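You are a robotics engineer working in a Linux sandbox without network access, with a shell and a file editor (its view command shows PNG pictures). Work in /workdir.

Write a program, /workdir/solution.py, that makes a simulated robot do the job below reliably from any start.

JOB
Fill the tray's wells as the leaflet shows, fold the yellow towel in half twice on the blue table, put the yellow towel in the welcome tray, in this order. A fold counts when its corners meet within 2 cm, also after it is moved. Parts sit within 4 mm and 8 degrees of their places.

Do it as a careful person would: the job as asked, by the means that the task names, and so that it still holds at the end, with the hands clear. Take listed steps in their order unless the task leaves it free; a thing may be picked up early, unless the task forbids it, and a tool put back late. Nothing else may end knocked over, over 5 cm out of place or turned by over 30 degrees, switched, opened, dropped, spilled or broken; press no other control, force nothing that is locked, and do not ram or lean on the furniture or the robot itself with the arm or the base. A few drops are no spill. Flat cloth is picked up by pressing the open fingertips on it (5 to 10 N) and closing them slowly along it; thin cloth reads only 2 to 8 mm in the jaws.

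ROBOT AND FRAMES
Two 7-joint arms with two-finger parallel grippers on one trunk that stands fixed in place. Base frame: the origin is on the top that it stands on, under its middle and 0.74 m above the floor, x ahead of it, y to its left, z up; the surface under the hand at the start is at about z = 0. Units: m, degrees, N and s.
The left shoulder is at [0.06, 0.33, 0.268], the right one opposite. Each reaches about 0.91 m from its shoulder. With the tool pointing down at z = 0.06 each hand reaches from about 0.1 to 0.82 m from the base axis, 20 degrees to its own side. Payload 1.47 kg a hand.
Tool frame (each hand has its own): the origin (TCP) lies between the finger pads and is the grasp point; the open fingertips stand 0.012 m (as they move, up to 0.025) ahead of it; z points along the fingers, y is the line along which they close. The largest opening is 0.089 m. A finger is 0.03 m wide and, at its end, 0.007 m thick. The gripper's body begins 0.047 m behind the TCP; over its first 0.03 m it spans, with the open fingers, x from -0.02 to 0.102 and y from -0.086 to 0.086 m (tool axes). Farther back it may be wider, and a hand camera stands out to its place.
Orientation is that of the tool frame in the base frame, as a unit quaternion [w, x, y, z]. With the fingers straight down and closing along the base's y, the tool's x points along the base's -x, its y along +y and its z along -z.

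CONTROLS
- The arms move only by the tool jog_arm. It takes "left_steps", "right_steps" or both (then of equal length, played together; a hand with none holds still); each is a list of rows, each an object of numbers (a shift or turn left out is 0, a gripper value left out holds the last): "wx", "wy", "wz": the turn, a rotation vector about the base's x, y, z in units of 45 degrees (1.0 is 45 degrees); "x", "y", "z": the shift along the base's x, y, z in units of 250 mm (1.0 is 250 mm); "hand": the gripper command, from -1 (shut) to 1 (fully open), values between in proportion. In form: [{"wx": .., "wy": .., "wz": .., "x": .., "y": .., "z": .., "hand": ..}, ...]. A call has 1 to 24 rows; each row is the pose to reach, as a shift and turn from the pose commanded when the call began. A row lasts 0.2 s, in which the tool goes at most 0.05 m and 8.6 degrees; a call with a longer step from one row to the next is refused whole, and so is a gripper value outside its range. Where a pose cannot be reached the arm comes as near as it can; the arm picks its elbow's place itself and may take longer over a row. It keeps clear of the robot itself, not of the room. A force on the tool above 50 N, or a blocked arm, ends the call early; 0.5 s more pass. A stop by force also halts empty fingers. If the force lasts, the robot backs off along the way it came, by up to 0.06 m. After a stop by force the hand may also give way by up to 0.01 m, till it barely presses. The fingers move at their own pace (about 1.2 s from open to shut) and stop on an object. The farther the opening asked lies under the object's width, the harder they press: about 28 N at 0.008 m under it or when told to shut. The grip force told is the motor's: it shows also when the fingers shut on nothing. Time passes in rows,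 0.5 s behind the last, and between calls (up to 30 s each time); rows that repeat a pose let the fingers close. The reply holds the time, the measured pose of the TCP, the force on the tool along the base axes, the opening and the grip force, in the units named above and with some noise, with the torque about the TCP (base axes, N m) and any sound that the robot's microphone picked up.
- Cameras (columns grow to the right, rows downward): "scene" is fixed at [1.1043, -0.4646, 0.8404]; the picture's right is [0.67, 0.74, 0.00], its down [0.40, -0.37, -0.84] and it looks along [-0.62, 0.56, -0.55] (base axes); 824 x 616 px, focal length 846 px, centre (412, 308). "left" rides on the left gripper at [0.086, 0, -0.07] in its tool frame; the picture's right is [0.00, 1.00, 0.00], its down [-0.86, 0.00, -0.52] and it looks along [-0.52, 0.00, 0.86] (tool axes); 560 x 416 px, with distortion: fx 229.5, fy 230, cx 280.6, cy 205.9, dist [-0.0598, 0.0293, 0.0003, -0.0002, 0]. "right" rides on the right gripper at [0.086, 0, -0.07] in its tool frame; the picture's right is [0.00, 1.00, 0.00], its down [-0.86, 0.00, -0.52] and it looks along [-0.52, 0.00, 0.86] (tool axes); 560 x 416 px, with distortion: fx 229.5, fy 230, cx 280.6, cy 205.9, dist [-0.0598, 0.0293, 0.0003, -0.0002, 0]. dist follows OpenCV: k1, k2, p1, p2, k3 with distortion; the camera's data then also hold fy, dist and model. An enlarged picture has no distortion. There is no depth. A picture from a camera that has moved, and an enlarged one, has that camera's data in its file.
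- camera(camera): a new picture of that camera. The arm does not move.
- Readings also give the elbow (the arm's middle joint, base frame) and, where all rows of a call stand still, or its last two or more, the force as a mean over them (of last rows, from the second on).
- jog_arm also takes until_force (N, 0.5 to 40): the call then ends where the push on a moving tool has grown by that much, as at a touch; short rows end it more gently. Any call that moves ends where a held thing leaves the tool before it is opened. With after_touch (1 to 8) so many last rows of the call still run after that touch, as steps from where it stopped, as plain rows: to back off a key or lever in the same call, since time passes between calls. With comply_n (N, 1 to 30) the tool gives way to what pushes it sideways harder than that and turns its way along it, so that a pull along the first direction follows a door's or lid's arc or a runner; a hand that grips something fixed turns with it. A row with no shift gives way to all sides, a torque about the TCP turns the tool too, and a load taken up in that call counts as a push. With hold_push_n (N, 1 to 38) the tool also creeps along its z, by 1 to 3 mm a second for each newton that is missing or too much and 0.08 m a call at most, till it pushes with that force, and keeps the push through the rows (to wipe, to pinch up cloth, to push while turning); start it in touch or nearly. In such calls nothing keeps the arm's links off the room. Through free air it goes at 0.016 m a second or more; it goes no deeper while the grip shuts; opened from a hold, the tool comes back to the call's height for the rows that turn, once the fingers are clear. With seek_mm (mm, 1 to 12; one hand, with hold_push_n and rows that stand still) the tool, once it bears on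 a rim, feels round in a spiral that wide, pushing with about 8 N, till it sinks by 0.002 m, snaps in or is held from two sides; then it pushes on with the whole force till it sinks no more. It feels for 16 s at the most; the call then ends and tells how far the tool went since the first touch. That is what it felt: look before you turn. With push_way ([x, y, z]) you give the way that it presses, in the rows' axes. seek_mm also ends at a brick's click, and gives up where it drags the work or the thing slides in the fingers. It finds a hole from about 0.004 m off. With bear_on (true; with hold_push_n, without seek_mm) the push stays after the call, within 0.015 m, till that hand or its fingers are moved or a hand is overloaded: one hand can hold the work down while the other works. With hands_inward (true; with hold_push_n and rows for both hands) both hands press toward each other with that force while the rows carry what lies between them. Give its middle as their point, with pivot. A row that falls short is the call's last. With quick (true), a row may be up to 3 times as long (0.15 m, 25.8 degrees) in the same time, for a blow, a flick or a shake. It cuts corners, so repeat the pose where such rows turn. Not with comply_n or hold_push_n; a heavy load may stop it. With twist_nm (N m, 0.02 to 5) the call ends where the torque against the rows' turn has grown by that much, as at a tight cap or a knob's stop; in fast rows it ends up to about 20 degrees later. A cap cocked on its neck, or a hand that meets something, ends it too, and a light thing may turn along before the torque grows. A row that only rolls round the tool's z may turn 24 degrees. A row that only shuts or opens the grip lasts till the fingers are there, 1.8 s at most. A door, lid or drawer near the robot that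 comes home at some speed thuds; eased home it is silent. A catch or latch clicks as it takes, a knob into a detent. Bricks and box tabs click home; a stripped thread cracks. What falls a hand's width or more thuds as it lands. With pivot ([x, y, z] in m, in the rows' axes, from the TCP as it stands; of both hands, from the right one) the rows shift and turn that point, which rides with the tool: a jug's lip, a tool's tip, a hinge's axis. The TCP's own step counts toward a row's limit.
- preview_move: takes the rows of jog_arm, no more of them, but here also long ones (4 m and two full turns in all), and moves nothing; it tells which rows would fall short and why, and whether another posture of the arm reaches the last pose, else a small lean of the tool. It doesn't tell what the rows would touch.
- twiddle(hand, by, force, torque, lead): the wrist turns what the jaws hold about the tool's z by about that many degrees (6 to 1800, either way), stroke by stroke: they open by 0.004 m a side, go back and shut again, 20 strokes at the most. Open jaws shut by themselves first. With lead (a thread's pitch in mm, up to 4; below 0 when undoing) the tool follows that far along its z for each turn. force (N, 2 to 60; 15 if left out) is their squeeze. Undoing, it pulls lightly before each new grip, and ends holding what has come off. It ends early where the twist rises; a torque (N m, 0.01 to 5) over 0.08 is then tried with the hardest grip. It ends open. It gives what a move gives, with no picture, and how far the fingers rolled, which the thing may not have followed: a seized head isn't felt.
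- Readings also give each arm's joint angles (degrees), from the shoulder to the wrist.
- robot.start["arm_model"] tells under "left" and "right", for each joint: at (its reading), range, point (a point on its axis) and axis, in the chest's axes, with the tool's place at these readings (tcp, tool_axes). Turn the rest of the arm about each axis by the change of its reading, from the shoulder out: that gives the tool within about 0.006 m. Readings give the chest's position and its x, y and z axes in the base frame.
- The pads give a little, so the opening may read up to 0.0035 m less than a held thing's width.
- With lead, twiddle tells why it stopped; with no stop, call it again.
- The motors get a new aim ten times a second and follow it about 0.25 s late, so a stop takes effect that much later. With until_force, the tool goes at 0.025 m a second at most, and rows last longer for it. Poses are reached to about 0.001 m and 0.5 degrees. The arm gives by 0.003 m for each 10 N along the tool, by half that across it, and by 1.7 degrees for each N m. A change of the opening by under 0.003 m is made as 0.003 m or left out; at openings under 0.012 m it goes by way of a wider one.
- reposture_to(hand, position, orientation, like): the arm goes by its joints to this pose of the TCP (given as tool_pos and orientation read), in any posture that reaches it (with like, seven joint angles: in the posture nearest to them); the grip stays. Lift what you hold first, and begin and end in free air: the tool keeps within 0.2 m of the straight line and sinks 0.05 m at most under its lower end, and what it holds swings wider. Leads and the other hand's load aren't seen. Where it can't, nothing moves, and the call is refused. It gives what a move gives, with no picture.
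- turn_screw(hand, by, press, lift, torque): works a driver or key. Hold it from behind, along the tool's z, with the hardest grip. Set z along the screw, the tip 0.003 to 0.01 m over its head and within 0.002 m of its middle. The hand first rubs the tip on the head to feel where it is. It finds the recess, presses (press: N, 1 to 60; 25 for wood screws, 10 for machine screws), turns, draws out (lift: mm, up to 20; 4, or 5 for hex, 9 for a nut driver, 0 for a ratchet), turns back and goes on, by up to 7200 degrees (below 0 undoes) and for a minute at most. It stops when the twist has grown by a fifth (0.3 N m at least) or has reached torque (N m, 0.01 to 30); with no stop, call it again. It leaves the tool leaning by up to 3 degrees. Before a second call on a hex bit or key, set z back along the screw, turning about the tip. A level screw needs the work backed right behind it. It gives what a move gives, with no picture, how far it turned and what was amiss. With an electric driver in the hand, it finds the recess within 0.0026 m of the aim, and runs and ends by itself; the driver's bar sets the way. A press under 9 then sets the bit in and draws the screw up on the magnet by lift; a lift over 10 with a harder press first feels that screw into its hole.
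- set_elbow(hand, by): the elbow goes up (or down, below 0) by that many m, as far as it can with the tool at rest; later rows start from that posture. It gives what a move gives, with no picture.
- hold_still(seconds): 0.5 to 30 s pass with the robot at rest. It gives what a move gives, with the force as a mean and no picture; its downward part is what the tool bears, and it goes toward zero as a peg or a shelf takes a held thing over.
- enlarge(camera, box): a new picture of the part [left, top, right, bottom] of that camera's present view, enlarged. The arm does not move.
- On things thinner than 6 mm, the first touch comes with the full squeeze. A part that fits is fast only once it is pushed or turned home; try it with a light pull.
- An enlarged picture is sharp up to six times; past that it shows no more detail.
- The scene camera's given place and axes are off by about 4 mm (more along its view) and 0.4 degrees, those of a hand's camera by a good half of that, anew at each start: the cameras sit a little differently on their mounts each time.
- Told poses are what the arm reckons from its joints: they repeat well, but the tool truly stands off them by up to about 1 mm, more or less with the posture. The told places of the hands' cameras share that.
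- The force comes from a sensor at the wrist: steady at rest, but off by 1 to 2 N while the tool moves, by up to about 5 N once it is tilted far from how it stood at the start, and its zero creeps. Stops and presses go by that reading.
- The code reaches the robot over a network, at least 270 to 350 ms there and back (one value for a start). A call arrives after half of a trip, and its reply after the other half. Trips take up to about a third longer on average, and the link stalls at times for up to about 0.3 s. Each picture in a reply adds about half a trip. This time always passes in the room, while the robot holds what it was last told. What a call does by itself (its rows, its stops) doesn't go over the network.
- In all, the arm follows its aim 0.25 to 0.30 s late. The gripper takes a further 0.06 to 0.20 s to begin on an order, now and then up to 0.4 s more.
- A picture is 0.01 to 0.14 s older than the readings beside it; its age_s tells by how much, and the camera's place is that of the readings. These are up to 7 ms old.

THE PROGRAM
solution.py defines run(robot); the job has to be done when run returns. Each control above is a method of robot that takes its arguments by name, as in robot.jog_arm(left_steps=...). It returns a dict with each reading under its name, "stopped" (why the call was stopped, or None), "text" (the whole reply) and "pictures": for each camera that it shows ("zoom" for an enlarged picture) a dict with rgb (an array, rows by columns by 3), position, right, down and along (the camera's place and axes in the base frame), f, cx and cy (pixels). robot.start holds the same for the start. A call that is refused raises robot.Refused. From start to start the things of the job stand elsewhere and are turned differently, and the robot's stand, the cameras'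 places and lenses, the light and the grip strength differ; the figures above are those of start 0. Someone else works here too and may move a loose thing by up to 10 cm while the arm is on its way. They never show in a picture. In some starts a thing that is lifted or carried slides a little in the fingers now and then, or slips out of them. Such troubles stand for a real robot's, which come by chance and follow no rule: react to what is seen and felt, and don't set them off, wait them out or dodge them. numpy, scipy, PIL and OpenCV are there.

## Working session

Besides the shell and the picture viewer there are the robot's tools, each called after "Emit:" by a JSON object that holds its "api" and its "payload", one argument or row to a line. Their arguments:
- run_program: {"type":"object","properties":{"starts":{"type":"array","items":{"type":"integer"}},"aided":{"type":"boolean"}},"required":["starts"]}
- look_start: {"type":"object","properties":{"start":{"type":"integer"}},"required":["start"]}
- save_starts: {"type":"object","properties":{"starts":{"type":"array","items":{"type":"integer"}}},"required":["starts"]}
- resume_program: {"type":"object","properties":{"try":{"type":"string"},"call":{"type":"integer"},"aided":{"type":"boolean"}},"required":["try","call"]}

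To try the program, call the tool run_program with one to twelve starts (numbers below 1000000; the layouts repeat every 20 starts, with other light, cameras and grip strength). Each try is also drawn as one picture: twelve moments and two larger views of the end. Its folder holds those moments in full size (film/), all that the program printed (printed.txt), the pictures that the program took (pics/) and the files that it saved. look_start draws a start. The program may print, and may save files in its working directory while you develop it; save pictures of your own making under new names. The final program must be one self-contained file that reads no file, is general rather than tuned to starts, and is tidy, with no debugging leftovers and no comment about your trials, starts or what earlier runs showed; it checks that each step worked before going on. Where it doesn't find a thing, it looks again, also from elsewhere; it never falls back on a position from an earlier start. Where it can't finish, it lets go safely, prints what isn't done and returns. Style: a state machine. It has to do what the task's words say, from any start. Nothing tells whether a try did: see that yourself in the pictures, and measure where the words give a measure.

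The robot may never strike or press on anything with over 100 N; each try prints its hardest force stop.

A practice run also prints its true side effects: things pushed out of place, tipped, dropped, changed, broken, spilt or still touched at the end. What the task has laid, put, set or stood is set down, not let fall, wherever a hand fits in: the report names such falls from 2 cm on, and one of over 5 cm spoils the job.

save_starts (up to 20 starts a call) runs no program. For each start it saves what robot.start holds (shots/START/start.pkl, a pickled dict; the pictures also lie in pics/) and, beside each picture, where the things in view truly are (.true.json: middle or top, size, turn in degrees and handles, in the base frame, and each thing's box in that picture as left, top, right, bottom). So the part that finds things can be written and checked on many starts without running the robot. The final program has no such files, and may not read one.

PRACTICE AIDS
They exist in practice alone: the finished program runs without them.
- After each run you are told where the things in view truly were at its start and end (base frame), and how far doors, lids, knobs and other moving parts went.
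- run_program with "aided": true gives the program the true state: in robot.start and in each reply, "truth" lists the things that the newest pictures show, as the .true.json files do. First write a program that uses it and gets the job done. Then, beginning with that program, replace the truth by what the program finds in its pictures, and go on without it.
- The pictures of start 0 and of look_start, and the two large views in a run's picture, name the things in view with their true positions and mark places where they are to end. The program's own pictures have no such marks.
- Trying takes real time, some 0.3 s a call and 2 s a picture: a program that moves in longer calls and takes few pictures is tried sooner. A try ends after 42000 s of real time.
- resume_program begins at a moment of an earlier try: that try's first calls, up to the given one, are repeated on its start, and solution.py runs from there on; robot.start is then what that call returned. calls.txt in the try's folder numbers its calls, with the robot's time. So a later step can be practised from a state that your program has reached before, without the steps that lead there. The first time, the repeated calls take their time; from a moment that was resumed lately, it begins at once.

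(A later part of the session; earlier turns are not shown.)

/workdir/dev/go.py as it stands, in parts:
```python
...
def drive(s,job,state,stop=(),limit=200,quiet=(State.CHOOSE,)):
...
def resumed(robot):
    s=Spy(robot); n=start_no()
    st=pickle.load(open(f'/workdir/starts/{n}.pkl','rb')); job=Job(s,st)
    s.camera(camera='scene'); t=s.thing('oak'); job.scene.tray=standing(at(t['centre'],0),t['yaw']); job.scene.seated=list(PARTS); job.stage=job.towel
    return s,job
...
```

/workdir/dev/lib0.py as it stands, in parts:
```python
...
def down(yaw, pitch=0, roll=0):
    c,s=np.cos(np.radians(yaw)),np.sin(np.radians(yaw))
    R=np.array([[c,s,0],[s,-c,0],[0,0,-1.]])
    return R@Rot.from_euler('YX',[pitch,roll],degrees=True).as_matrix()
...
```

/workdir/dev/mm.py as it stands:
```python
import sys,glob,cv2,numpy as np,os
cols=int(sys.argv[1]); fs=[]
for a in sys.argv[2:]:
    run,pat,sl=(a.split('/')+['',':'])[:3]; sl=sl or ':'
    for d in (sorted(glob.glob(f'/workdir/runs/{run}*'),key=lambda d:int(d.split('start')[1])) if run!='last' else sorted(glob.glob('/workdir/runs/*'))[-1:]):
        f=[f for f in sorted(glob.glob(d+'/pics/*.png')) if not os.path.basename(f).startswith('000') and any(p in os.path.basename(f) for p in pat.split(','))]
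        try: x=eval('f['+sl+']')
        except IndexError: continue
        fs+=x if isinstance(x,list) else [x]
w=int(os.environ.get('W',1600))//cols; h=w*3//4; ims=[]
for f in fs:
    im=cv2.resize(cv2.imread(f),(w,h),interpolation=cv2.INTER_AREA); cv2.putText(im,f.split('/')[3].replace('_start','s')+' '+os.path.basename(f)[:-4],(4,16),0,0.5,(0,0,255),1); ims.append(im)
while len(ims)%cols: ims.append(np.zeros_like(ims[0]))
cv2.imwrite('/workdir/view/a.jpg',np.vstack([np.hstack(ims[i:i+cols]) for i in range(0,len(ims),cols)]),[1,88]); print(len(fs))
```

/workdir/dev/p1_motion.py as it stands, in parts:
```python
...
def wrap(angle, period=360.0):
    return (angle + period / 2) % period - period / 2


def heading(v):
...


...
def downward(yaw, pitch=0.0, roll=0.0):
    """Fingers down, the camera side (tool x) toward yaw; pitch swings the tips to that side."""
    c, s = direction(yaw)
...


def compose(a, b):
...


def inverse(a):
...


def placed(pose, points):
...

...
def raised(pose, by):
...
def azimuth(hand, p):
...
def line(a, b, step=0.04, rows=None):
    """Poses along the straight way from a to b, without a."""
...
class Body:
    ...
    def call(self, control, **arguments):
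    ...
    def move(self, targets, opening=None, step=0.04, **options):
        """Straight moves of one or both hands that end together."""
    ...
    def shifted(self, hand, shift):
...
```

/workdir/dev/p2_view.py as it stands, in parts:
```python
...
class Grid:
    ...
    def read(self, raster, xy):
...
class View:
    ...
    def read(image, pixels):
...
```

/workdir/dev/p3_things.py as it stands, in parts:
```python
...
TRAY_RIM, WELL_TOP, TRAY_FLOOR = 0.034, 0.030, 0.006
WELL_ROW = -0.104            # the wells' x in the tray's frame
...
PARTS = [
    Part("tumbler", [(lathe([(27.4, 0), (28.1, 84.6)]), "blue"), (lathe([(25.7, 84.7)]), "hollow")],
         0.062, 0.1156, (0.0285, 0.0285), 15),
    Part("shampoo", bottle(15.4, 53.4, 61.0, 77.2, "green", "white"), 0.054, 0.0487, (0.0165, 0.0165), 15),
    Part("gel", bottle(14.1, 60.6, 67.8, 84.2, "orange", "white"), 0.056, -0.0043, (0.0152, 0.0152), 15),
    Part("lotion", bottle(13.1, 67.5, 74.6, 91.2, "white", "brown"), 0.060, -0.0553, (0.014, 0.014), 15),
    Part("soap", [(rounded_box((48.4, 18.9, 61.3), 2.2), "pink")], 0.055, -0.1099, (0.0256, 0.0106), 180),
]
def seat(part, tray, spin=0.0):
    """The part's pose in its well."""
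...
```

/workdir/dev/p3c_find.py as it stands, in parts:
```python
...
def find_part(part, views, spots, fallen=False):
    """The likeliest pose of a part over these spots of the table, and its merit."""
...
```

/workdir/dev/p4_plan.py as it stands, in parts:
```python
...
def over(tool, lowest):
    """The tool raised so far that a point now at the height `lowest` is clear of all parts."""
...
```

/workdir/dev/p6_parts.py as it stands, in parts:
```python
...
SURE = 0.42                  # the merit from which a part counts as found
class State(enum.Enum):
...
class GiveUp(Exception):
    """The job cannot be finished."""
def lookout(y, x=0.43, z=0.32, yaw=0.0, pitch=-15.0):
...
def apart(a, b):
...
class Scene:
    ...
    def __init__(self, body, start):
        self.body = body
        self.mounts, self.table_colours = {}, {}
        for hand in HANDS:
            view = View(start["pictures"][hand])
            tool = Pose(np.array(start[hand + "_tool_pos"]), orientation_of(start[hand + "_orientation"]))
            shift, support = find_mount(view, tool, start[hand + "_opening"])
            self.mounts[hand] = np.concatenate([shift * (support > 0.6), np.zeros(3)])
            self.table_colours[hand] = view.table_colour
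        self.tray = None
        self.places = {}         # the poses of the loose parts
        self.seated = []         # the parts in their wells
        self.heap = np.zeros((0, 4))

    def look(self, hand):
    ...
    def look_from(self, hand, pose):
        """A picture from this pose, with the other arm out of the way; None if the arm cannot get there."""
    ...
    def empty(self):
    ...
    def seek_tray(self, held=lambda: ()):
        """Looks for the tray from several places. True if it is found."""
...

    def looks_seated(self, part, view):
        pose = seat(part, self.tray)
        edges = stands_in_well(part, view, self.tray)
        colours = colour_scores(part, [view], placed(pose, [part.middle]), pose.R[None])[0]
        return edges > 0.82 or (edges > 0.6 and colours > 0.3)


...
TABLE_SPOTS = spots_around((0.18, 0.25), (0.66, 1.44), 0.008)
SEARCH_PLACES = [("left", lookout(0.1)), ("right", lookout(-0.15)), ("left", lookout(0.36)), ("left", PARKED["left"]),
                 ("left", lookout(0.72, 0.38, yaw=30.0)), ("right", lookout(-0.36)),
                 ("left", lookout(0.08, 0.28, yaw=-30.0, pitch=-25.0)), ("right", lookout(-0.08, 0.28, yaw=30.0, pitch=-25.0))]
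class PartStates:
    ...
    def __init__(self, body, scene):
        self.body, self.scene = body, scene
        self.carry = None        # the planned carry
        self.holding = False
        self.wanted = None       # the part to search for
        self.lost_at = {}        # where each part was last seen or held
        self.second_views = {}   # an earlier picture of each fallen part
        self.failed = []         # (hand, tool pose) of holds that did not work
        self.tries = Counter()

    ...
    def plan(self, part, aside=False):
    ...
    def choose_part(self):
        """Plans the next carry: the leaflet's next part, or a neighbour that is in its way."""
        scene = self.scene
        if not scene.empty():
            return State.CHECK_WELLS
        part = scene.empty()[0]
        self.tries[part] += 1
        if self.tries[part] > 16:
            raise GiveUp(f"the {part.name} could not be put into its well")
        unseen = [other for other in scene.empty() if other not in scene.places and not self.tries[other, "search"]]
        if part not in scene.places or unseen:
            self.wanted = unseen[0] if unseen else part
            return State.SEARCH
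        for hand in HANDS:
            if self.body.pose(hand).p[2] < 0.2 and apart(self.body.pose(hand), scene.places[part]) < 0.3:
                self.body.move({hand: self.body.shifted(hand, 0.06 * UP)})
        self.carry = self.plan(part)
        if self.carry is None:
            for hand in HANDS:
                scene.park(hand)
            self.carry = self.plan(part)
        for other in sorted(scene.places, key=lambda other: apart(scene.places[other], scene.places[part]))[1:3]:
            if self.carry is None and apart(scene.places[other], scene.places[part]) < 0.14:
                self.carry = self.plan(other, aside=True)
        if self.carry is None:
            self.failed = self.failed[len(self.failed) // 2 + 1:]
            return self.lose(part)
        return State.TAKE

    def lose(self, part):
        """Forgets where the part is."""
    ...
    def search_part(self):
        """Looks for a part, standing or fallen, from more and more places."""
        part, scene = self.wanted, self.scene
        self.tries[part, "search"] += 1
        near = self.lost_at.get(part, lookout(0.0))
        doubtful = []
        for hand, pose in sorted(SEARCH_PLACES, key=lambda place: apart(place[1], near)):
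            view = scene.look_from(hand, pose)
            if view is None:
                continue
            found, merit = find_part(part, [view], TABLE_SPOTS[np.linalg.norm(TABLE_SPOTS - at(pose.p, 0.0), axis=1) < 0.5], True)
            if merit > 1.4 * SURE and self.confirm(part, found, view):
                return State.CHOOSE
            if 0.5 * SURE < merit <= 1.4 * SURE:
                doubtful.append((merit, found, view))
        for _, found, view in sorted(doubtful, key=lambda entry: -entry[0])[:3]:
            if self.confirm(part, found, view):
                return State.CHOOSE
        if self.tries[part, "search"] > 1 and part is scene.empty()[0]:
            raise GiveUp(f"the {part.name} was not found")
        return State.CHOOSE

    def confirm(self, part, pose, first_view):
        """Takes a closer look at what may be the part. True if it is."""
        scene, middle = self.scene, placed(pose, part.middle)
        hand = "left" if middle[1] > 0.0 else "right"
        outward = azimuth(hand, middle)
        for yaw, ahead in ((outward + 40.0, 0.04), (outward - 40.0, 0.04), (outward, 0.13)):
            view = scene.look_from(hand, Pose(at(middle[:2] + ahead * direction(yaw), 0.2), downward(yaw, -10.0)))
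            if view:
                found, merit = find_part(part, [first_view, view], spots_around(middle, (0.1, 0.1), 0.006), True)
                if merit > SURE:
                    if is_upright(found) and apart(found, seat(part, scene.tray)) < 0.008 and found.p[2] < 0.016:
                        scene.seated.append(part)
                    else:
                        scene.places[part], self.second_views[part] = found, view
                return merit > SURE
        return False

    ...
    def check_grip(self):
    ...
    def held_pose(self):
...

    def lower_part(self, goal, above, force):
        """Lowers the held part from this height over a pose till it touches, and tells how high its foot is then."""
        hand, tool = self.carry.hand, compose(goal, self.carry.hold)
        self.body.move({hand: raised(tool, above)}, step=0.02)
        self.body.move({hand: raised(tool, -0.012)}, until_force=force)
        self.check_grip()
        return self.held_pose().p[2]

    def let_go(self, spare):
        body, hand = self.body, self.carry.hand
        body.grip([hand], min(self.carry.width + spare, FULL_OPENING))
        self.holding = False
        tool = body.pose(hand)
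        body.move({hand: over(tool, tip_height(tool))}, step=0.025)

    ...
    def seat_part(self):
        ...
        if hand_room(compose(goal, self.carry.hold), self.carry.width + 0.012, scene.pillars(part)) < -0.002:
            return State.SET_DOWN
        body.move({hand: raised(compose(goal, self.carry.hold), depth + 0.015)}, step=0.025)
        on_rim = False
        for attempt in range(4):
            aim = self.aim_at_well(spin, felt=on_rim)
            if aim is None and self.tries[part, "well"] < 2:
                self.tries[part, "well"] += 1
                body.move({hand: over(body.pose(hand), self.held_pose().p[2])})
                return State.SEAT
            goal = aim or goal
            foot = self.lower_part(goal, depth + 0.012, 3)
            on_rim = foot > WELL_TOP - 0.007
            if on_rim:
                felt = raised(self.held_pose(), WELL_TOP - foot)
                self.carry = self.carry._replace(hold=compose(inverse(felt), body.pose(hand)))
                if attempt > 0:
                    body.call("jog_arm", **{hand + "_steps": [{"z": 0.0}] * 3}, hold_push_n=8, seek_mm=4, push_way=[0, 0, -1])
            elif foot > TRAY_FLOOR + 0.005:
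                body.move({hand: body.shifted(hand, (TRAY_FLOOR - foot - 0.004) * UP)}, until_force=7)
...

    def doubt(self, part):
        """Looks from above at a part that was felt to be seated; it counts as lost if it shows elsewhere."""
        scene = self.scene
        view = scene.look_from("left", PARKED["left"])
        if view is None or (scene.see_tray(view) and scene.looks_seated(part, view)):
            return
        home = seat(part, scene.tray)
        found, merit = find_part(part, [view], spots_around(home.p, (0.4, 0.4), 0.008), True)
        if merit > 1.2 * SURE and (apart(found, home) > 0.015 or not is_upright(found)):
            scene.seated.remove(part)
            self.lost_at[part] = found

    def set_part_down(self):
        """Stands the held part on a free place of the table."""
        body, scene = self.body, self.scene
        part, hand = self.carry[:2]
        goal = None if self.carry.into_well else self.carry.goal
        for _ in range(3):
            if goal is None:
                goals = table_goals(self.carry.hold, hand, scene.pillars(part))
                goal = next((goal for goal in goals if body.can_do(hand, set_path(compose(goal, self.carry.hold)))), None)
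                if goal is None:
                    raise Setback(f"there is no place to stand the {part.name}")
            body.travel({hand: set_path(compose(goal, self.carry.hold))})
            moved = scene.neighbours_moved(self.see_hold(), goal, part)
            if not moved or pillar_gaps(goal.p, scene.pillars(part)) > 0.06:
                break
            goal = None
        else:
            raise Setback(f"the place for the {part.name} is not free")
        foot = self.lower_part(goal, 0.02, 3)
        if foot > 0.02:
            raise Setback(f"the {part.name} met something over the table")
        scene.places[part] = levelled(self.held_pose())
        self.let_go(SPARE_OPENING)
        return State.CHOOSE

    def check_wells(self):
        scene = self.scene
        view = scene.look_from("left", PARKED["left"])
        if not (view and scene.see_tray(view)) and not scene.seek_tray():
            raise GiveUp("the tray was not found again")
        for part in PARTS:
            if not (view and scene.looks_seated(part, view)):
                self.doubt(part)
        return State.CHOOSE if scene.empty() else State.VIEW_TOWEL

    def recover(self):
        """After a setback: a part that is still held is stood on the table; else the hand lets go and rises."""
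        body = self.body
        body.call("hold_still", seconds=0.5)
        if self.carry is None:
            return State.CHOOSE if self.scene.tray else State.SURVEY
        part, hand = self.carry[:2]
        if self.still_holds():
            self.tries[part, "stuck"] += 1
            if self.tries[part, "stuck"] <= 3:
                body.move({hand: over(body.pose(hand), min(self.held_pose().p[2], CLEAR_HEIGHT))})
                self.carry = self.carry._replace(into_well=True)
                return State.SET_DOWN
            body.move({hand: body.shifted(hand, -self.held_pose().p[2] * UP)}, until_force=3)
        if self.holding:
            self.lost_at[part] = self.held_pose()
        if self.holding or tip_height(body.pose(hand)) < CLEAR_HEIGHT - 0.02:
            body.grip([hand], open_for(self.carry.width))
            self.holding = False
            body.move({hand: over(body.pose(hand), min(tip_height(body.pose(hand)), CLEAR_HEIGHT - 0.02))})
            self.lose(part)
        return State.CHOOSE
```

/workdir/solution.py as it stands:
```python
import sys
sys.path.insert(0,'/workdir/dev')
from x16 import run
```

```bash
cd /workdir/dev; python3 - <<'EOF'
p='p3_things.py'; s=open(p).read(); s=s.replace("(48.4, 18.9, 61.3), 2.2)","(48.4, 18.9, 61.3), 2.8)"); open(p,'w').write(s)
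p='p6_parts.py'; s=open(p).read()
def rep(a,b,n=1):
    global s
    assert s.count(a)>=1,a
    s=s.replace(a,b)
def between(a,b,new):
    global s
    i=s.index(a); j=s.index(b,i); s=s[:i]+new+s[j:]
rep('''        self.holding = False
        self.wanted''','''        self.holding = False
        self.least_hang = 0.0    # how far the held part's foot was under the TCP when it was taken
        self.felt_home = set()   # the parts that were felt to sink into their wells
        self.wanted''')
between("        for hand in HANDS:\n            if self.body.pose(hand).p[2] < 0.2","        for other in sorted(scene.places","        self.carry = self.plan(part)\n")
rep('''        self.lose(part)
        body.jog({hand: line(tool''','''        self.least_hang = self.carry.hold.p[2]
        self.lose(part)
        body.jog({hand: line(tool''')
between("    def lower_part(self","    def let_go(self",'''    def highest_foot(self):
        """How high the held part's foot can be at most, since it can only have slid down."""
        return self.body.pose(self.carry.hand).p[2] - self.least_hang

    def lower_part(self, goal, above):
        """Lowers the held part from this height over a pose till it touches."""
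        hand, tool = self.carry.hand, compose(goal, self.carry.hold)
        self.body.move({hand: raised(tool, above)}, step=0.02)
        self.body.move({hand: raised(tool, -0.012)}, until_force=3)
        self.check_grip()

''')
between("            foot = self.lower_part(goal, depth + 0.012, 3)","        body.move({hand: over(body.pose(hand), self.held_pose().p[2])})\n        return State.SET_DOWN\n\n    def doubt",'''            self.lower_part(goal, depth + 0.012)
            foot = self.held_pose().p[2]
            on_rim = -0.005 < self.highest_foot() - WELL_TOP < 0.02
            if on_rim:
                felt = raised(self.held_pose(), WELL_TOP - foot)
                self.carry = self.carry._replace(hold=compose(inverse(felt), body.pose(hand)))
                if attempt > 0:
                    body.call("jog_arm", **{hand + "_steps": [{"z": 0.0}] * 3}, hold_push_n=8, seek_mm=4, push_way=[0, 0, -1])
            elif TRAY_FLOOR + 0.004 < foot < WELL_TOP:
                body.move({hand: body.shifted(hand, (TRAY_FLOOR - foot - 0.004) * UP)}, until_force=7)
            foot = self.held_pose().p[2]
            if self.highest_foot() < WELL_TOP - 0.006 and foot < TRAY_FLOOR + 0.012:
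                self.check_grip()
                self.let_go(0.012)
                self.felt_home.add(part)
                scene.seated.append(part)
                if not scene.looks_seated(part, scene.look(hand)):
                    self.verify([part])
                return State.CHOOSE
            body.move({hand: body.shifted(hand, (WELL_TOP + 0.015 - foot) * UP)}, step=0.02)
''')
between("    def doubt(self","    def set_part_down",'''    def verify(self, parts):
        """Looks at the wells from both sides. A part that does not show in its well is searched for, once."""
        scene = self.scene
        for view in itertools.islice(scene.views_of_wells(), 2):
            parts = [part for part in parts if not scene.looks_seated(part, view)]
            if not parts:
                return
        for part in parts:
            self.tries[part, "doubt"] += 1
            if self.tries[part, "doubt"] <= 2:
                scene.seated.remove(part)
                self.lost_at[part] = seat(part, scene.tray)

''')
rep('''        foot = self.lower_part(goal, 0.02, 3)
        if foot > 0.02:''','''        self.lower_part(goal, 0.025)
        if self.held_pose().p[2] > 0.02:''')
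between("    def check_wells(self)","    def recover(self)",'''    def check_wells(self):
        if not self.scene.seek_tray():
            raise GiveUp("the tray was not found again")
        self.verify(PARTS)
        return State.CHOOSE if self.scene.empty() else State.VIEW_TOWEL

''')
rep('''    def looks_seated(self''','''    def views_of_wells(self):
        """Pictures from over the row of wells, taken one by one as they are asked for."""
        row = placed(self.tray, [WELL_ROW, 0.0, 0.0])
        square = heading(self.tray.R[:, 0])
        yaws = sorted((square, square + 180.0), key=lambda yaw: abs(wrap(yaw - azimuth("left", row))))
        for yaw in [yaws[0], yaws[0] + 50.0, yaws[1], yaws[0] - 50.0]:
            view = self.look_from("left", lookout(row[1], row[0], 0.23, yaw, 0.0))
            if view:
                yield view

    def looks_seated(self''')
between("        near = self.lost_at.get(part","        for _, found, view in sorted(doubtful",'''        near = self.lost_at.get(part, lookout(0.0))
        places = sorted(SEARCH_PLACES, key=lambda place: apart(place[1], near))
        if part in self.lost_at:
            hand = "left" if near.p[1] > 0.0 else "right"
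            places.insert(0, (hand, Pose(at(near.p, 0.28), downward(azimuth(hand, near.p), -5.0))))
        doubtful = []
        for hand, pose in places:
            view = scene.look_from(hand, pose)
            if view is None:
                continue
            found, merit = find_part(part, [view], TABLE_SPOTS[np.linalg.norm(TABLE_SPOTS - at(pose.p, 0.0), axis=1) < 0.5], True)
            if merit > 1.4 * SURE and self.confirm(part, found, view):
                return State.CHOOSE
            if 0.5 * SURE < merit <= 1.4 * SURE:
                doubtful.append((merit, found, view))
''')
rep('''        if self.tries[part, "search"] > 1 and part is scene.empty()[0]:''','''        if part in self.felt_home:
            scene.seated.append(part)
        elif self.tries[part, "search"] > 1 and part is scene.empty()[0]:''')
rep('''                        scene.places[part], self.second_views[part] = found, view
''','''                        scene.places[part], self.second_views[part] = found, view
                        self.felt_home.discard(part)
''')
open(p,'w').write(s)
EOF
cat > x17.py <<'EOF'
from go import *
def run(robot):
    s,job=resumed(robot); drive(s,job,State.VIEW_TOWEL,limit=24)
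EOF
python3 -c "import x17"; sed -i 's/x16/x17/' ../solution.py; tail -3 ../runs/030_start1/calls.txt | cut -c1-200
```

```text
111 200.5 s preview_move
112 202.3 s jog_arm
113 202.7 s camera
```

Emit:
{"api": "resume_program", "payload": {
  "try": "030_start1",
  "call": 113,
  "aided": true
}}

```text
start 1: the program ran to its end; ended at 545 s after 176 calls; force stops 0; side effects: none; picture: runs/031_start1/film.png
truly, at the start (base frame, m): oak welcome tray middle [0.244, 0.678, 0.017], turned 78.0 degrees; blue tooth tumbler middle [0.172, 0.04, 0.043], turned -26.0 degrees; little shampoo bottle middle [0.265, 0.028, 0.039], turned 55.0 degrees; little gel bottle middle [0.367, -0.09, 0.043], turned -115.0 degrees; little lotion bottle middle [0.479, 0.158, 0.046], turned -24.0 degrees; wrapped rose soap middle [0.322, 0.038, 0.031], turned 79.0 degrees; yellow towel middle [0.284, 0.238, 0.022], its own corners [[0.196, 0.189, 0.009], [0.313, 0.321, 0.003], [0.296, 0.258, 0.064], [0.343, 0.087, 0.003]], 25% lying open; blue table top [0.17, 0.3, 0.0], turned 90.0 degrees; welcome tray top [0.251, 0.715, 0.006], turned 78.0 degrees
truly, at the end (base frame, m): oak welcome tray middle [0.244, 0.678, 0.017], turned 78.0 degrees; blue tooth tumbler middle [0.109, 0.599, 0.049], turned 27.0 degrees; little shampoo bottle middle [0.175, 0.586, 0.045], turned -173.0 degrees; little gel bottle middle [0.226, 0.575, 0.049], turned -66.0 degrees; little lotion bottle middle [0.277, 0.564, 0.052], turned -13.0 degrees; wrapped rose soap middle [0.33, 0.554, 0.037], turned 78.0 degrees; yellow towel middle [0.373, -0.055, 0.008], its own corners [[0.391, -0.305, 0.003], [0.472, 0.112, 0.01], [0.473, 0.179, 0.01], [0.389, -0.3, 0.009]],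 47% lying open; blue table top [0.17, 0.3, 0.0], turned 90.0 degrees; welcome tray top [0.252, 0.715, 0.006], turned 78.0 degrees
1-4 VIEW_TOWEL 196,189,9 313,321,3 296,258,64 343,87,3 o0.25 > DRAW_O
15-18 VIEW_TOWEL 400,-80,5 314,155,7 464,-81,3 378,-318,4 o0.40 > SPREAD
30-33 VIEW_TOWEL 420,-109,3 198,261,8 404,53,3 183,-284,3 o0.64 > SPREAD
47-50 VIEW_TOWEL 447,-217,3 378,274,3 239,215,8 213,-190,3 o0.89 > FIRST_
strip: 0.509 by 0.156, fill 0.95
67-72 CHECK_STRIP 457,-212,9 450,264,8 457,257,3 459,-240,11 o0.51 > SECOND
SECOND_FOLD: jog_arm was refused: row 7 steps farther than a row can; nothing moved
83-86 VIEW_TOWEL 464,-226,9 452,261,8 458,254,3 461,-243,10 o0.51 > FIRST_
101-104 VIEW_TOWEL 227,-235,5 221,224,15 270,282,3 383,-198,12 o0.66 > FIRST_
strip: 0.506 by 0.161, fill 0.92
122-127 CHECK_STRIP 433,-249,3 435,251,3 429,251,10 432,-236,13 o0.50 > SECOND
SECOND_FOLD: jog_arm was refused: row 7 steps farther than a row can; nothing moved
141-144 VIEW_TOWEL 433,-251,3 436,247,3 431,248,10 439,-239,12 o0.51 > DRAW_O
155-158 VIEW_TOWEL 434,-191,3 359,269,3 382,291,3 442,-177,16 o0.47 > SPREAD
SPREAD: the left hand has lost the towel
RECOVER: stopped in row 5 (left hand): the held thing left the tool
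end VIEW_TOWEL call 176 t 545 real 2966
```

```bash
cd /workdir/dev; ls ../runs/031_start1/pics | grep png | tr '\n' ' '; python3 mm.py 5 031//:25
```

```text
140_left.png 141_scene.png 143_left.png 144_right.png 149_right.png 159_left.png 160_right.png 163_left.png 164_right.png 177_left.png 178_right.png 182_left.png 183_right.png 196_left.png 197_right.png 199_left.png 200_right.png 209_left.png 210_right.png 217_left.png 218_right.png 220_left.png 221_right.png 227_left.png 235_left.png 236_right.png 238_left.png 239_right.png 248_left.png 249_right.png 255_left.png 256_right.png 259_left.png 260_right.png 269_left.png 270_right.png 276_left.png 277_right.png 280_left.png 281_right.png 289_left.png 298_left.png 299_right.png 303_left.png 313_left.png 314_right.png 316_left.png 317_right.png 25
```

View /workdir/view/a.jpg

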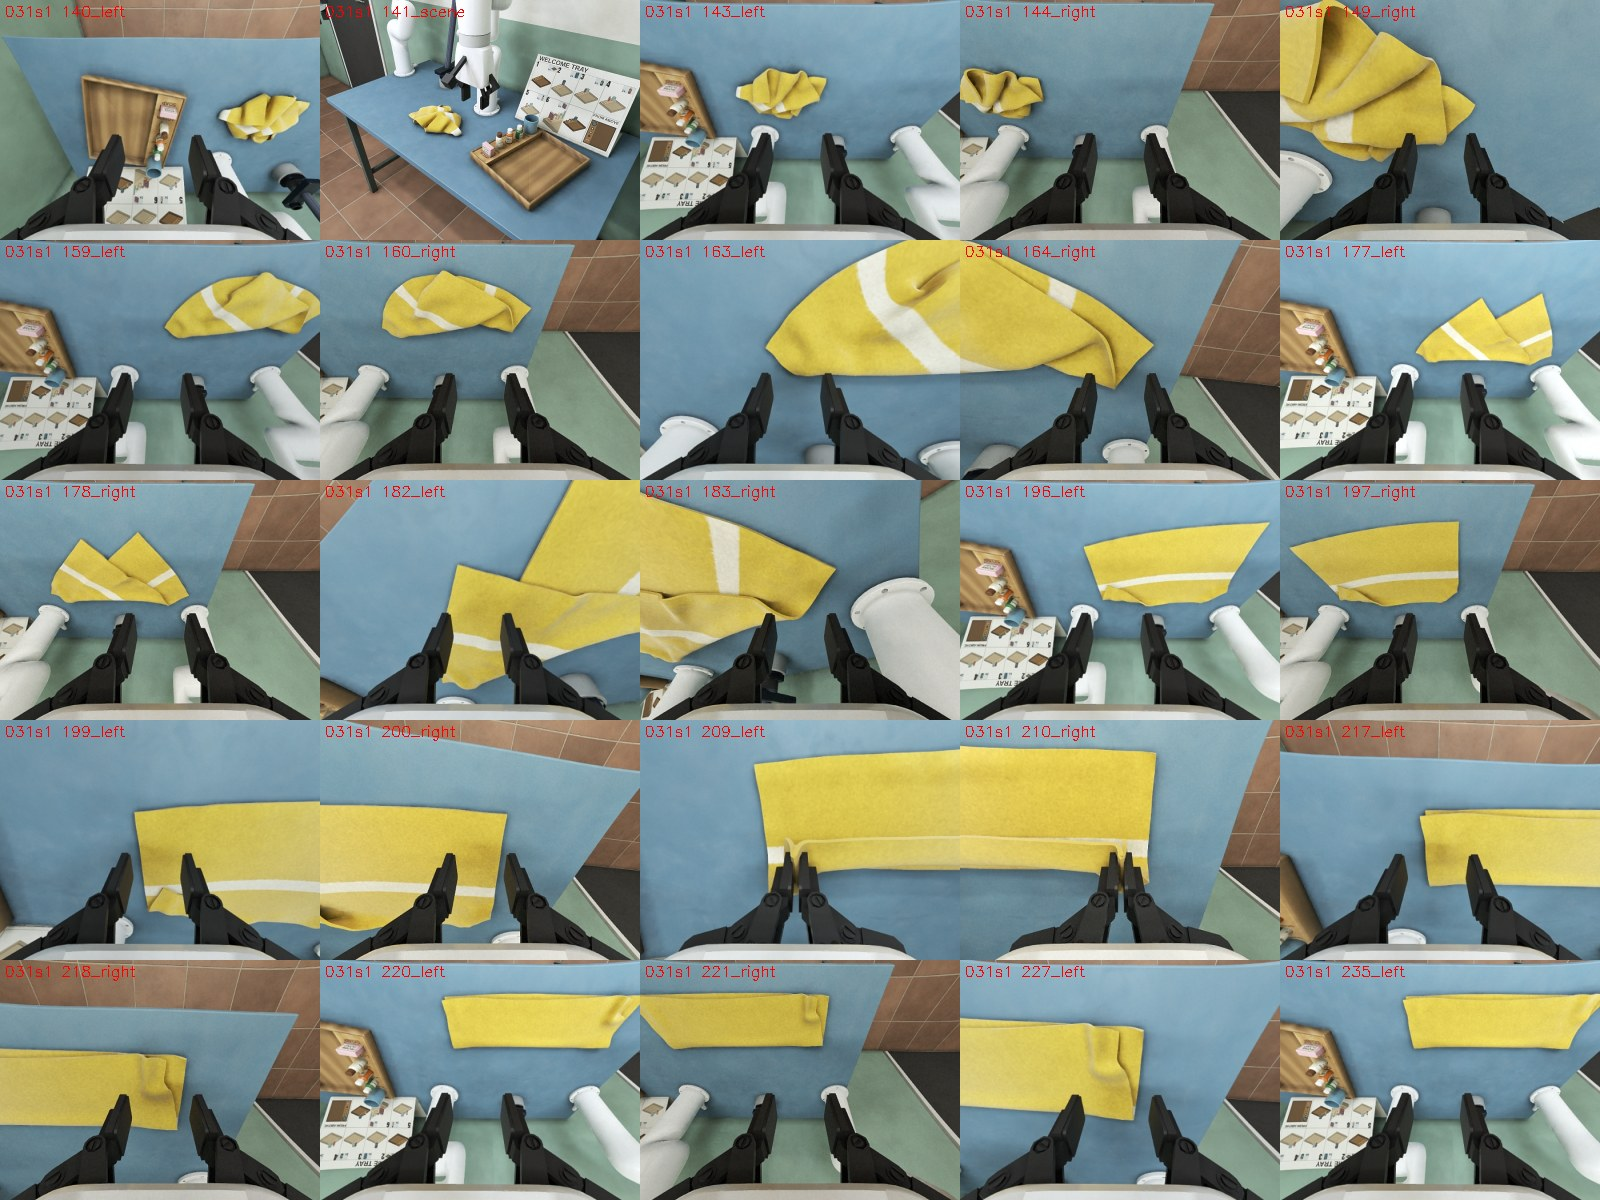

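```bash
cd /workdir/dev; python3 mm.py 3 "031/209,210,217,218,269,270,276,277,227/"; ./lg 031 250 | awk '/# FIRST_FOLD/{n++} n==1' | head -17 | sed -E 's/ e=[-0-9.]+//g; s/t=[0-9\/]+ //'
```

```text
9
# FIRST_FOLD 50
51 {left6, right6}  |l [0.3594, 0.2392, 0.1035] o=0.0452 F=[-0.2, 0.0, 0.0] |r [0.4222, -0.183, 0.1044] o=0.0447 F=[0.2, 0.2, 0.3]
54 {left2, right2}  |l [0.3642, 0.2391, 0.059] o=0.0452 F=[-0.2, -0.3, -0.1] |r [0.4263, -0.1835, 0.0589] o=0.0447 F=[0.1, 0.2, 0.2]
55 {left9, 'until_force': 5}  |l [0.3654, 0.239, 0.0275] o=0.0452 F=[-0.1, 0.4, 2.7] STOP 9 left: 
56 {right9, 'until_force': 5}  |r [0.4265, -0.1833, 0.0277] o=0.0447 F=[-0.1, -0.3, 3.1] STOP 9 right: 
57 {'hold_push_n': 8, left8, right8}  |l [0.3703, 0.2176, 0.0281] o=0.0057 F=[-0.7, -2.1, 8.8] |r [0.4241, -0.1631, 0.0284] o=0.006 F=[0.1, -0.7, 8.4]
58 {left11, right11}  |l [0.5278, 0.1889, 0.3368] o=0.0047 F=[0.0, -0.4, -0.4] |r [0.5289, -0.1883, 0.3365] o=0.0044 F=[0.1, 0.4, -0.2]
59 {left3, right3, 'until_force': 2}  |l [0.5278, 0.1991, 0.3364] o=0.0047 F=[-0.1, -2.0, -0.5] |r [0.529, -0.1985, 0.3375] o=0.0044 F=[0.3, 1.7, -0.1] STOP 1 left: 
60 {left14, right14}  |l [0.3496, 0.1967, 0.1154] o=0.0047 F=[-0.3, -0.7, -1.2] |r [0.3497, -0.1979, 0.1138] o=0.0044 F=[0.1, 0.9, 0.1]
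63 {left5, right5}  |l [0.4333, 0.2136, 0.0427] o=0.0047 F=[-0.3, -0.3, -0.3] |r [0.4442, -0.1798, 0.0425] o=0.0044 F=[0.3, 0.4, 1.0]
64 {left6, 'until_force': 2}  |l [0.4336, 0.2131, 0.0337] o=0.0047 F=[-0.3, -0.2, 1.2] STOP 4 left: 
65 {right6, 'until_force': 2}  |r [0.4447, -0.1797, 0.0331] o=0.0044 F=[0.2, 0.1, 2.2] STOP 4 right: 
66 {'hold_push_n': 3, left6, right6}  |l [0.4327, 0.2383, 0.0311] o=0.0556 F=[-0.5, -1.0, 0.4] |r [0.4446, -0.204, 0.0306] o=0.0556 F=[0.1, 0.9, 1.0]
67 {left2, right2}  |l [0.4337, 0.2388, 0.1098] o=0.0551 F=[-0.2, -0.2, -0.1] |r [0.4446, -0.2046, 0.1104] o=0.0551 F=[0.4, 0.2, 0.1]
# CHECK_STRIP 67
70 {left6, right6}  |l [0.4497, 0.1695, 0.3303] o=0.0452 F=[-0.1, -0.2, 0.1] |r [0.4505, -0.17, 0.3302] o=0.0452 F=[0.5, 0.2, 0.2]
# SECOND_FOLD 72
```

View /workdir/view/a.jpg

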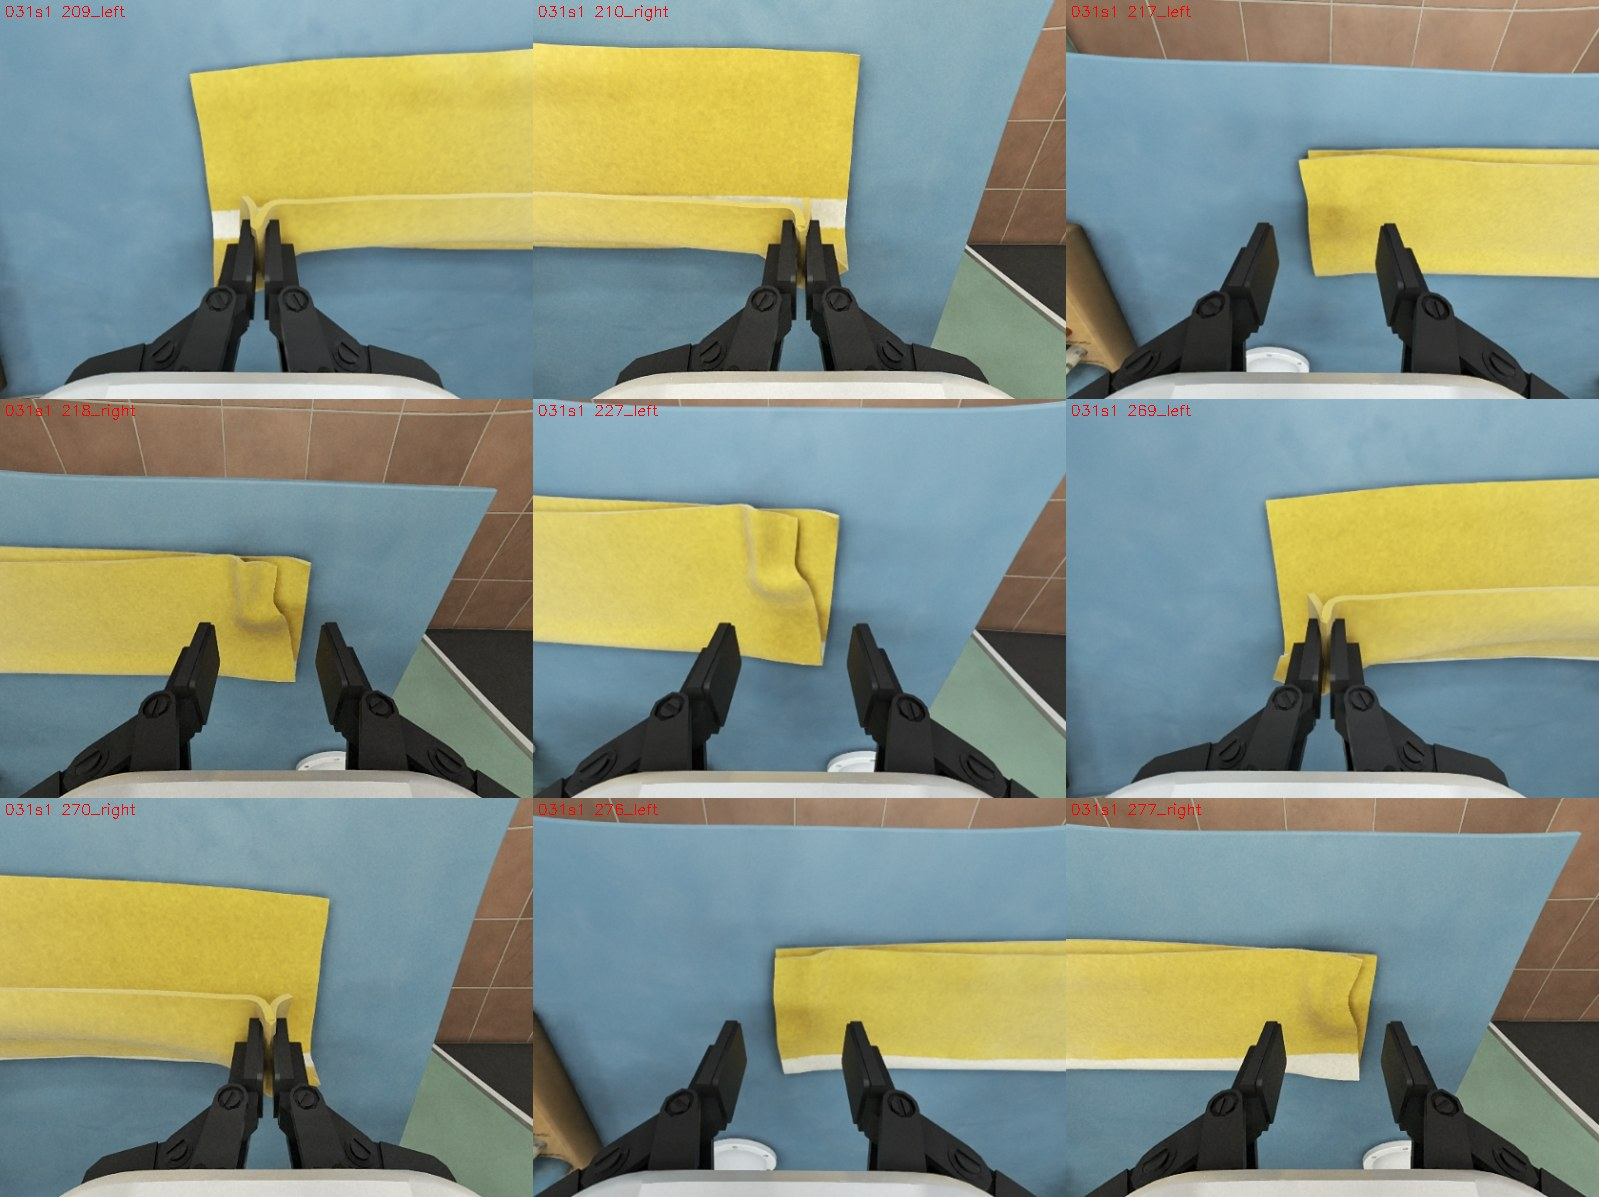

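```bash
cd /workdir/dev; ls ../runs/029_start1/pics | grep png | tr '\n' ' '; cat ../runs/029_start1/printed.txt | cut -c1-220; python3 mm.py 3 029//-12:-3
```

```text
240_left.png 241_scene.png 251_zoom.png 253_zoom.png 254_right.png 257_zoom.png 258_right.png 260_zoom.png 262_zoom.png 265_right.png 275_zoom.png 277_zoom.png 278_left.png variant 1
  pinch {'right': (0.0288, [0.3925, 0.1724, 0.0313], 0.0096, [-0.3, 1.4, 11.2])}
[[452, -273, 3], [441, -79, 161], [451, -85, 165], [448, -272, 11]] 0.0065
[[452, -273, 3], [444, -153, 109], [457, -163, 110], [448, -272, 11]]
[476/163] near [[452, -273, 3], [444, -153, 109], [456, -163, 111], [448, -272, 11]] open 0.27 o 0.0705 0.0065 call 14
[[452, -273, 3], [438, -192, 51], [455, -196, 48], [448, -272, 11]] 0.0065
[478/188] down [[452, -273, 3], [438, -192, 51], [455, -196, 49], [448, -272, 11]] open 0.28 o 0.0705 0.0065 call 17
[[452, -273, 3], [450, -226, 34], [461, -234, 48], [448, -273, 11]]
[[452, -273, 3], [449, -232, 26], [457, -255, 28], [449, -273, 13]]
[486/236] done [[452, -273, 3], [449, -232, 26], [457, -255, 28], [449, -273, 13]] open 0.28 o 0.0705 0.0393 call 24
{'name': 'yellow towel', 'centre': [0.387, -0.141, 0.013], 'corners': [[0.312, -0.027, 0.02], [0.307, -0.273, 0.012], [0.452, -0.273, 0.003], [0.46, -0.014, 0.017]], 'top_z': 0.04, 'own_corners': [[0.452, -0.273, 0.003],
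  pinch {'left': (0.0311, [0.396, -0.2175, 0.0377], 0.0112, [-0.5, -3.1, 10.1])}
[[447, -277, 3], [445, -220, 38], [450, -233, 53], [427, -242, 31]]
[[313, -62, 134], [443, -12, 307], [452, -20, 322], [425, -38, 301]] 0.0104
[509/410] hang [[310, -42, 134], [443, -11, 307], [452, -20, 322], [425, -38, 301]] open 0.1 o 0.0104 0.0393 call 36
9
```

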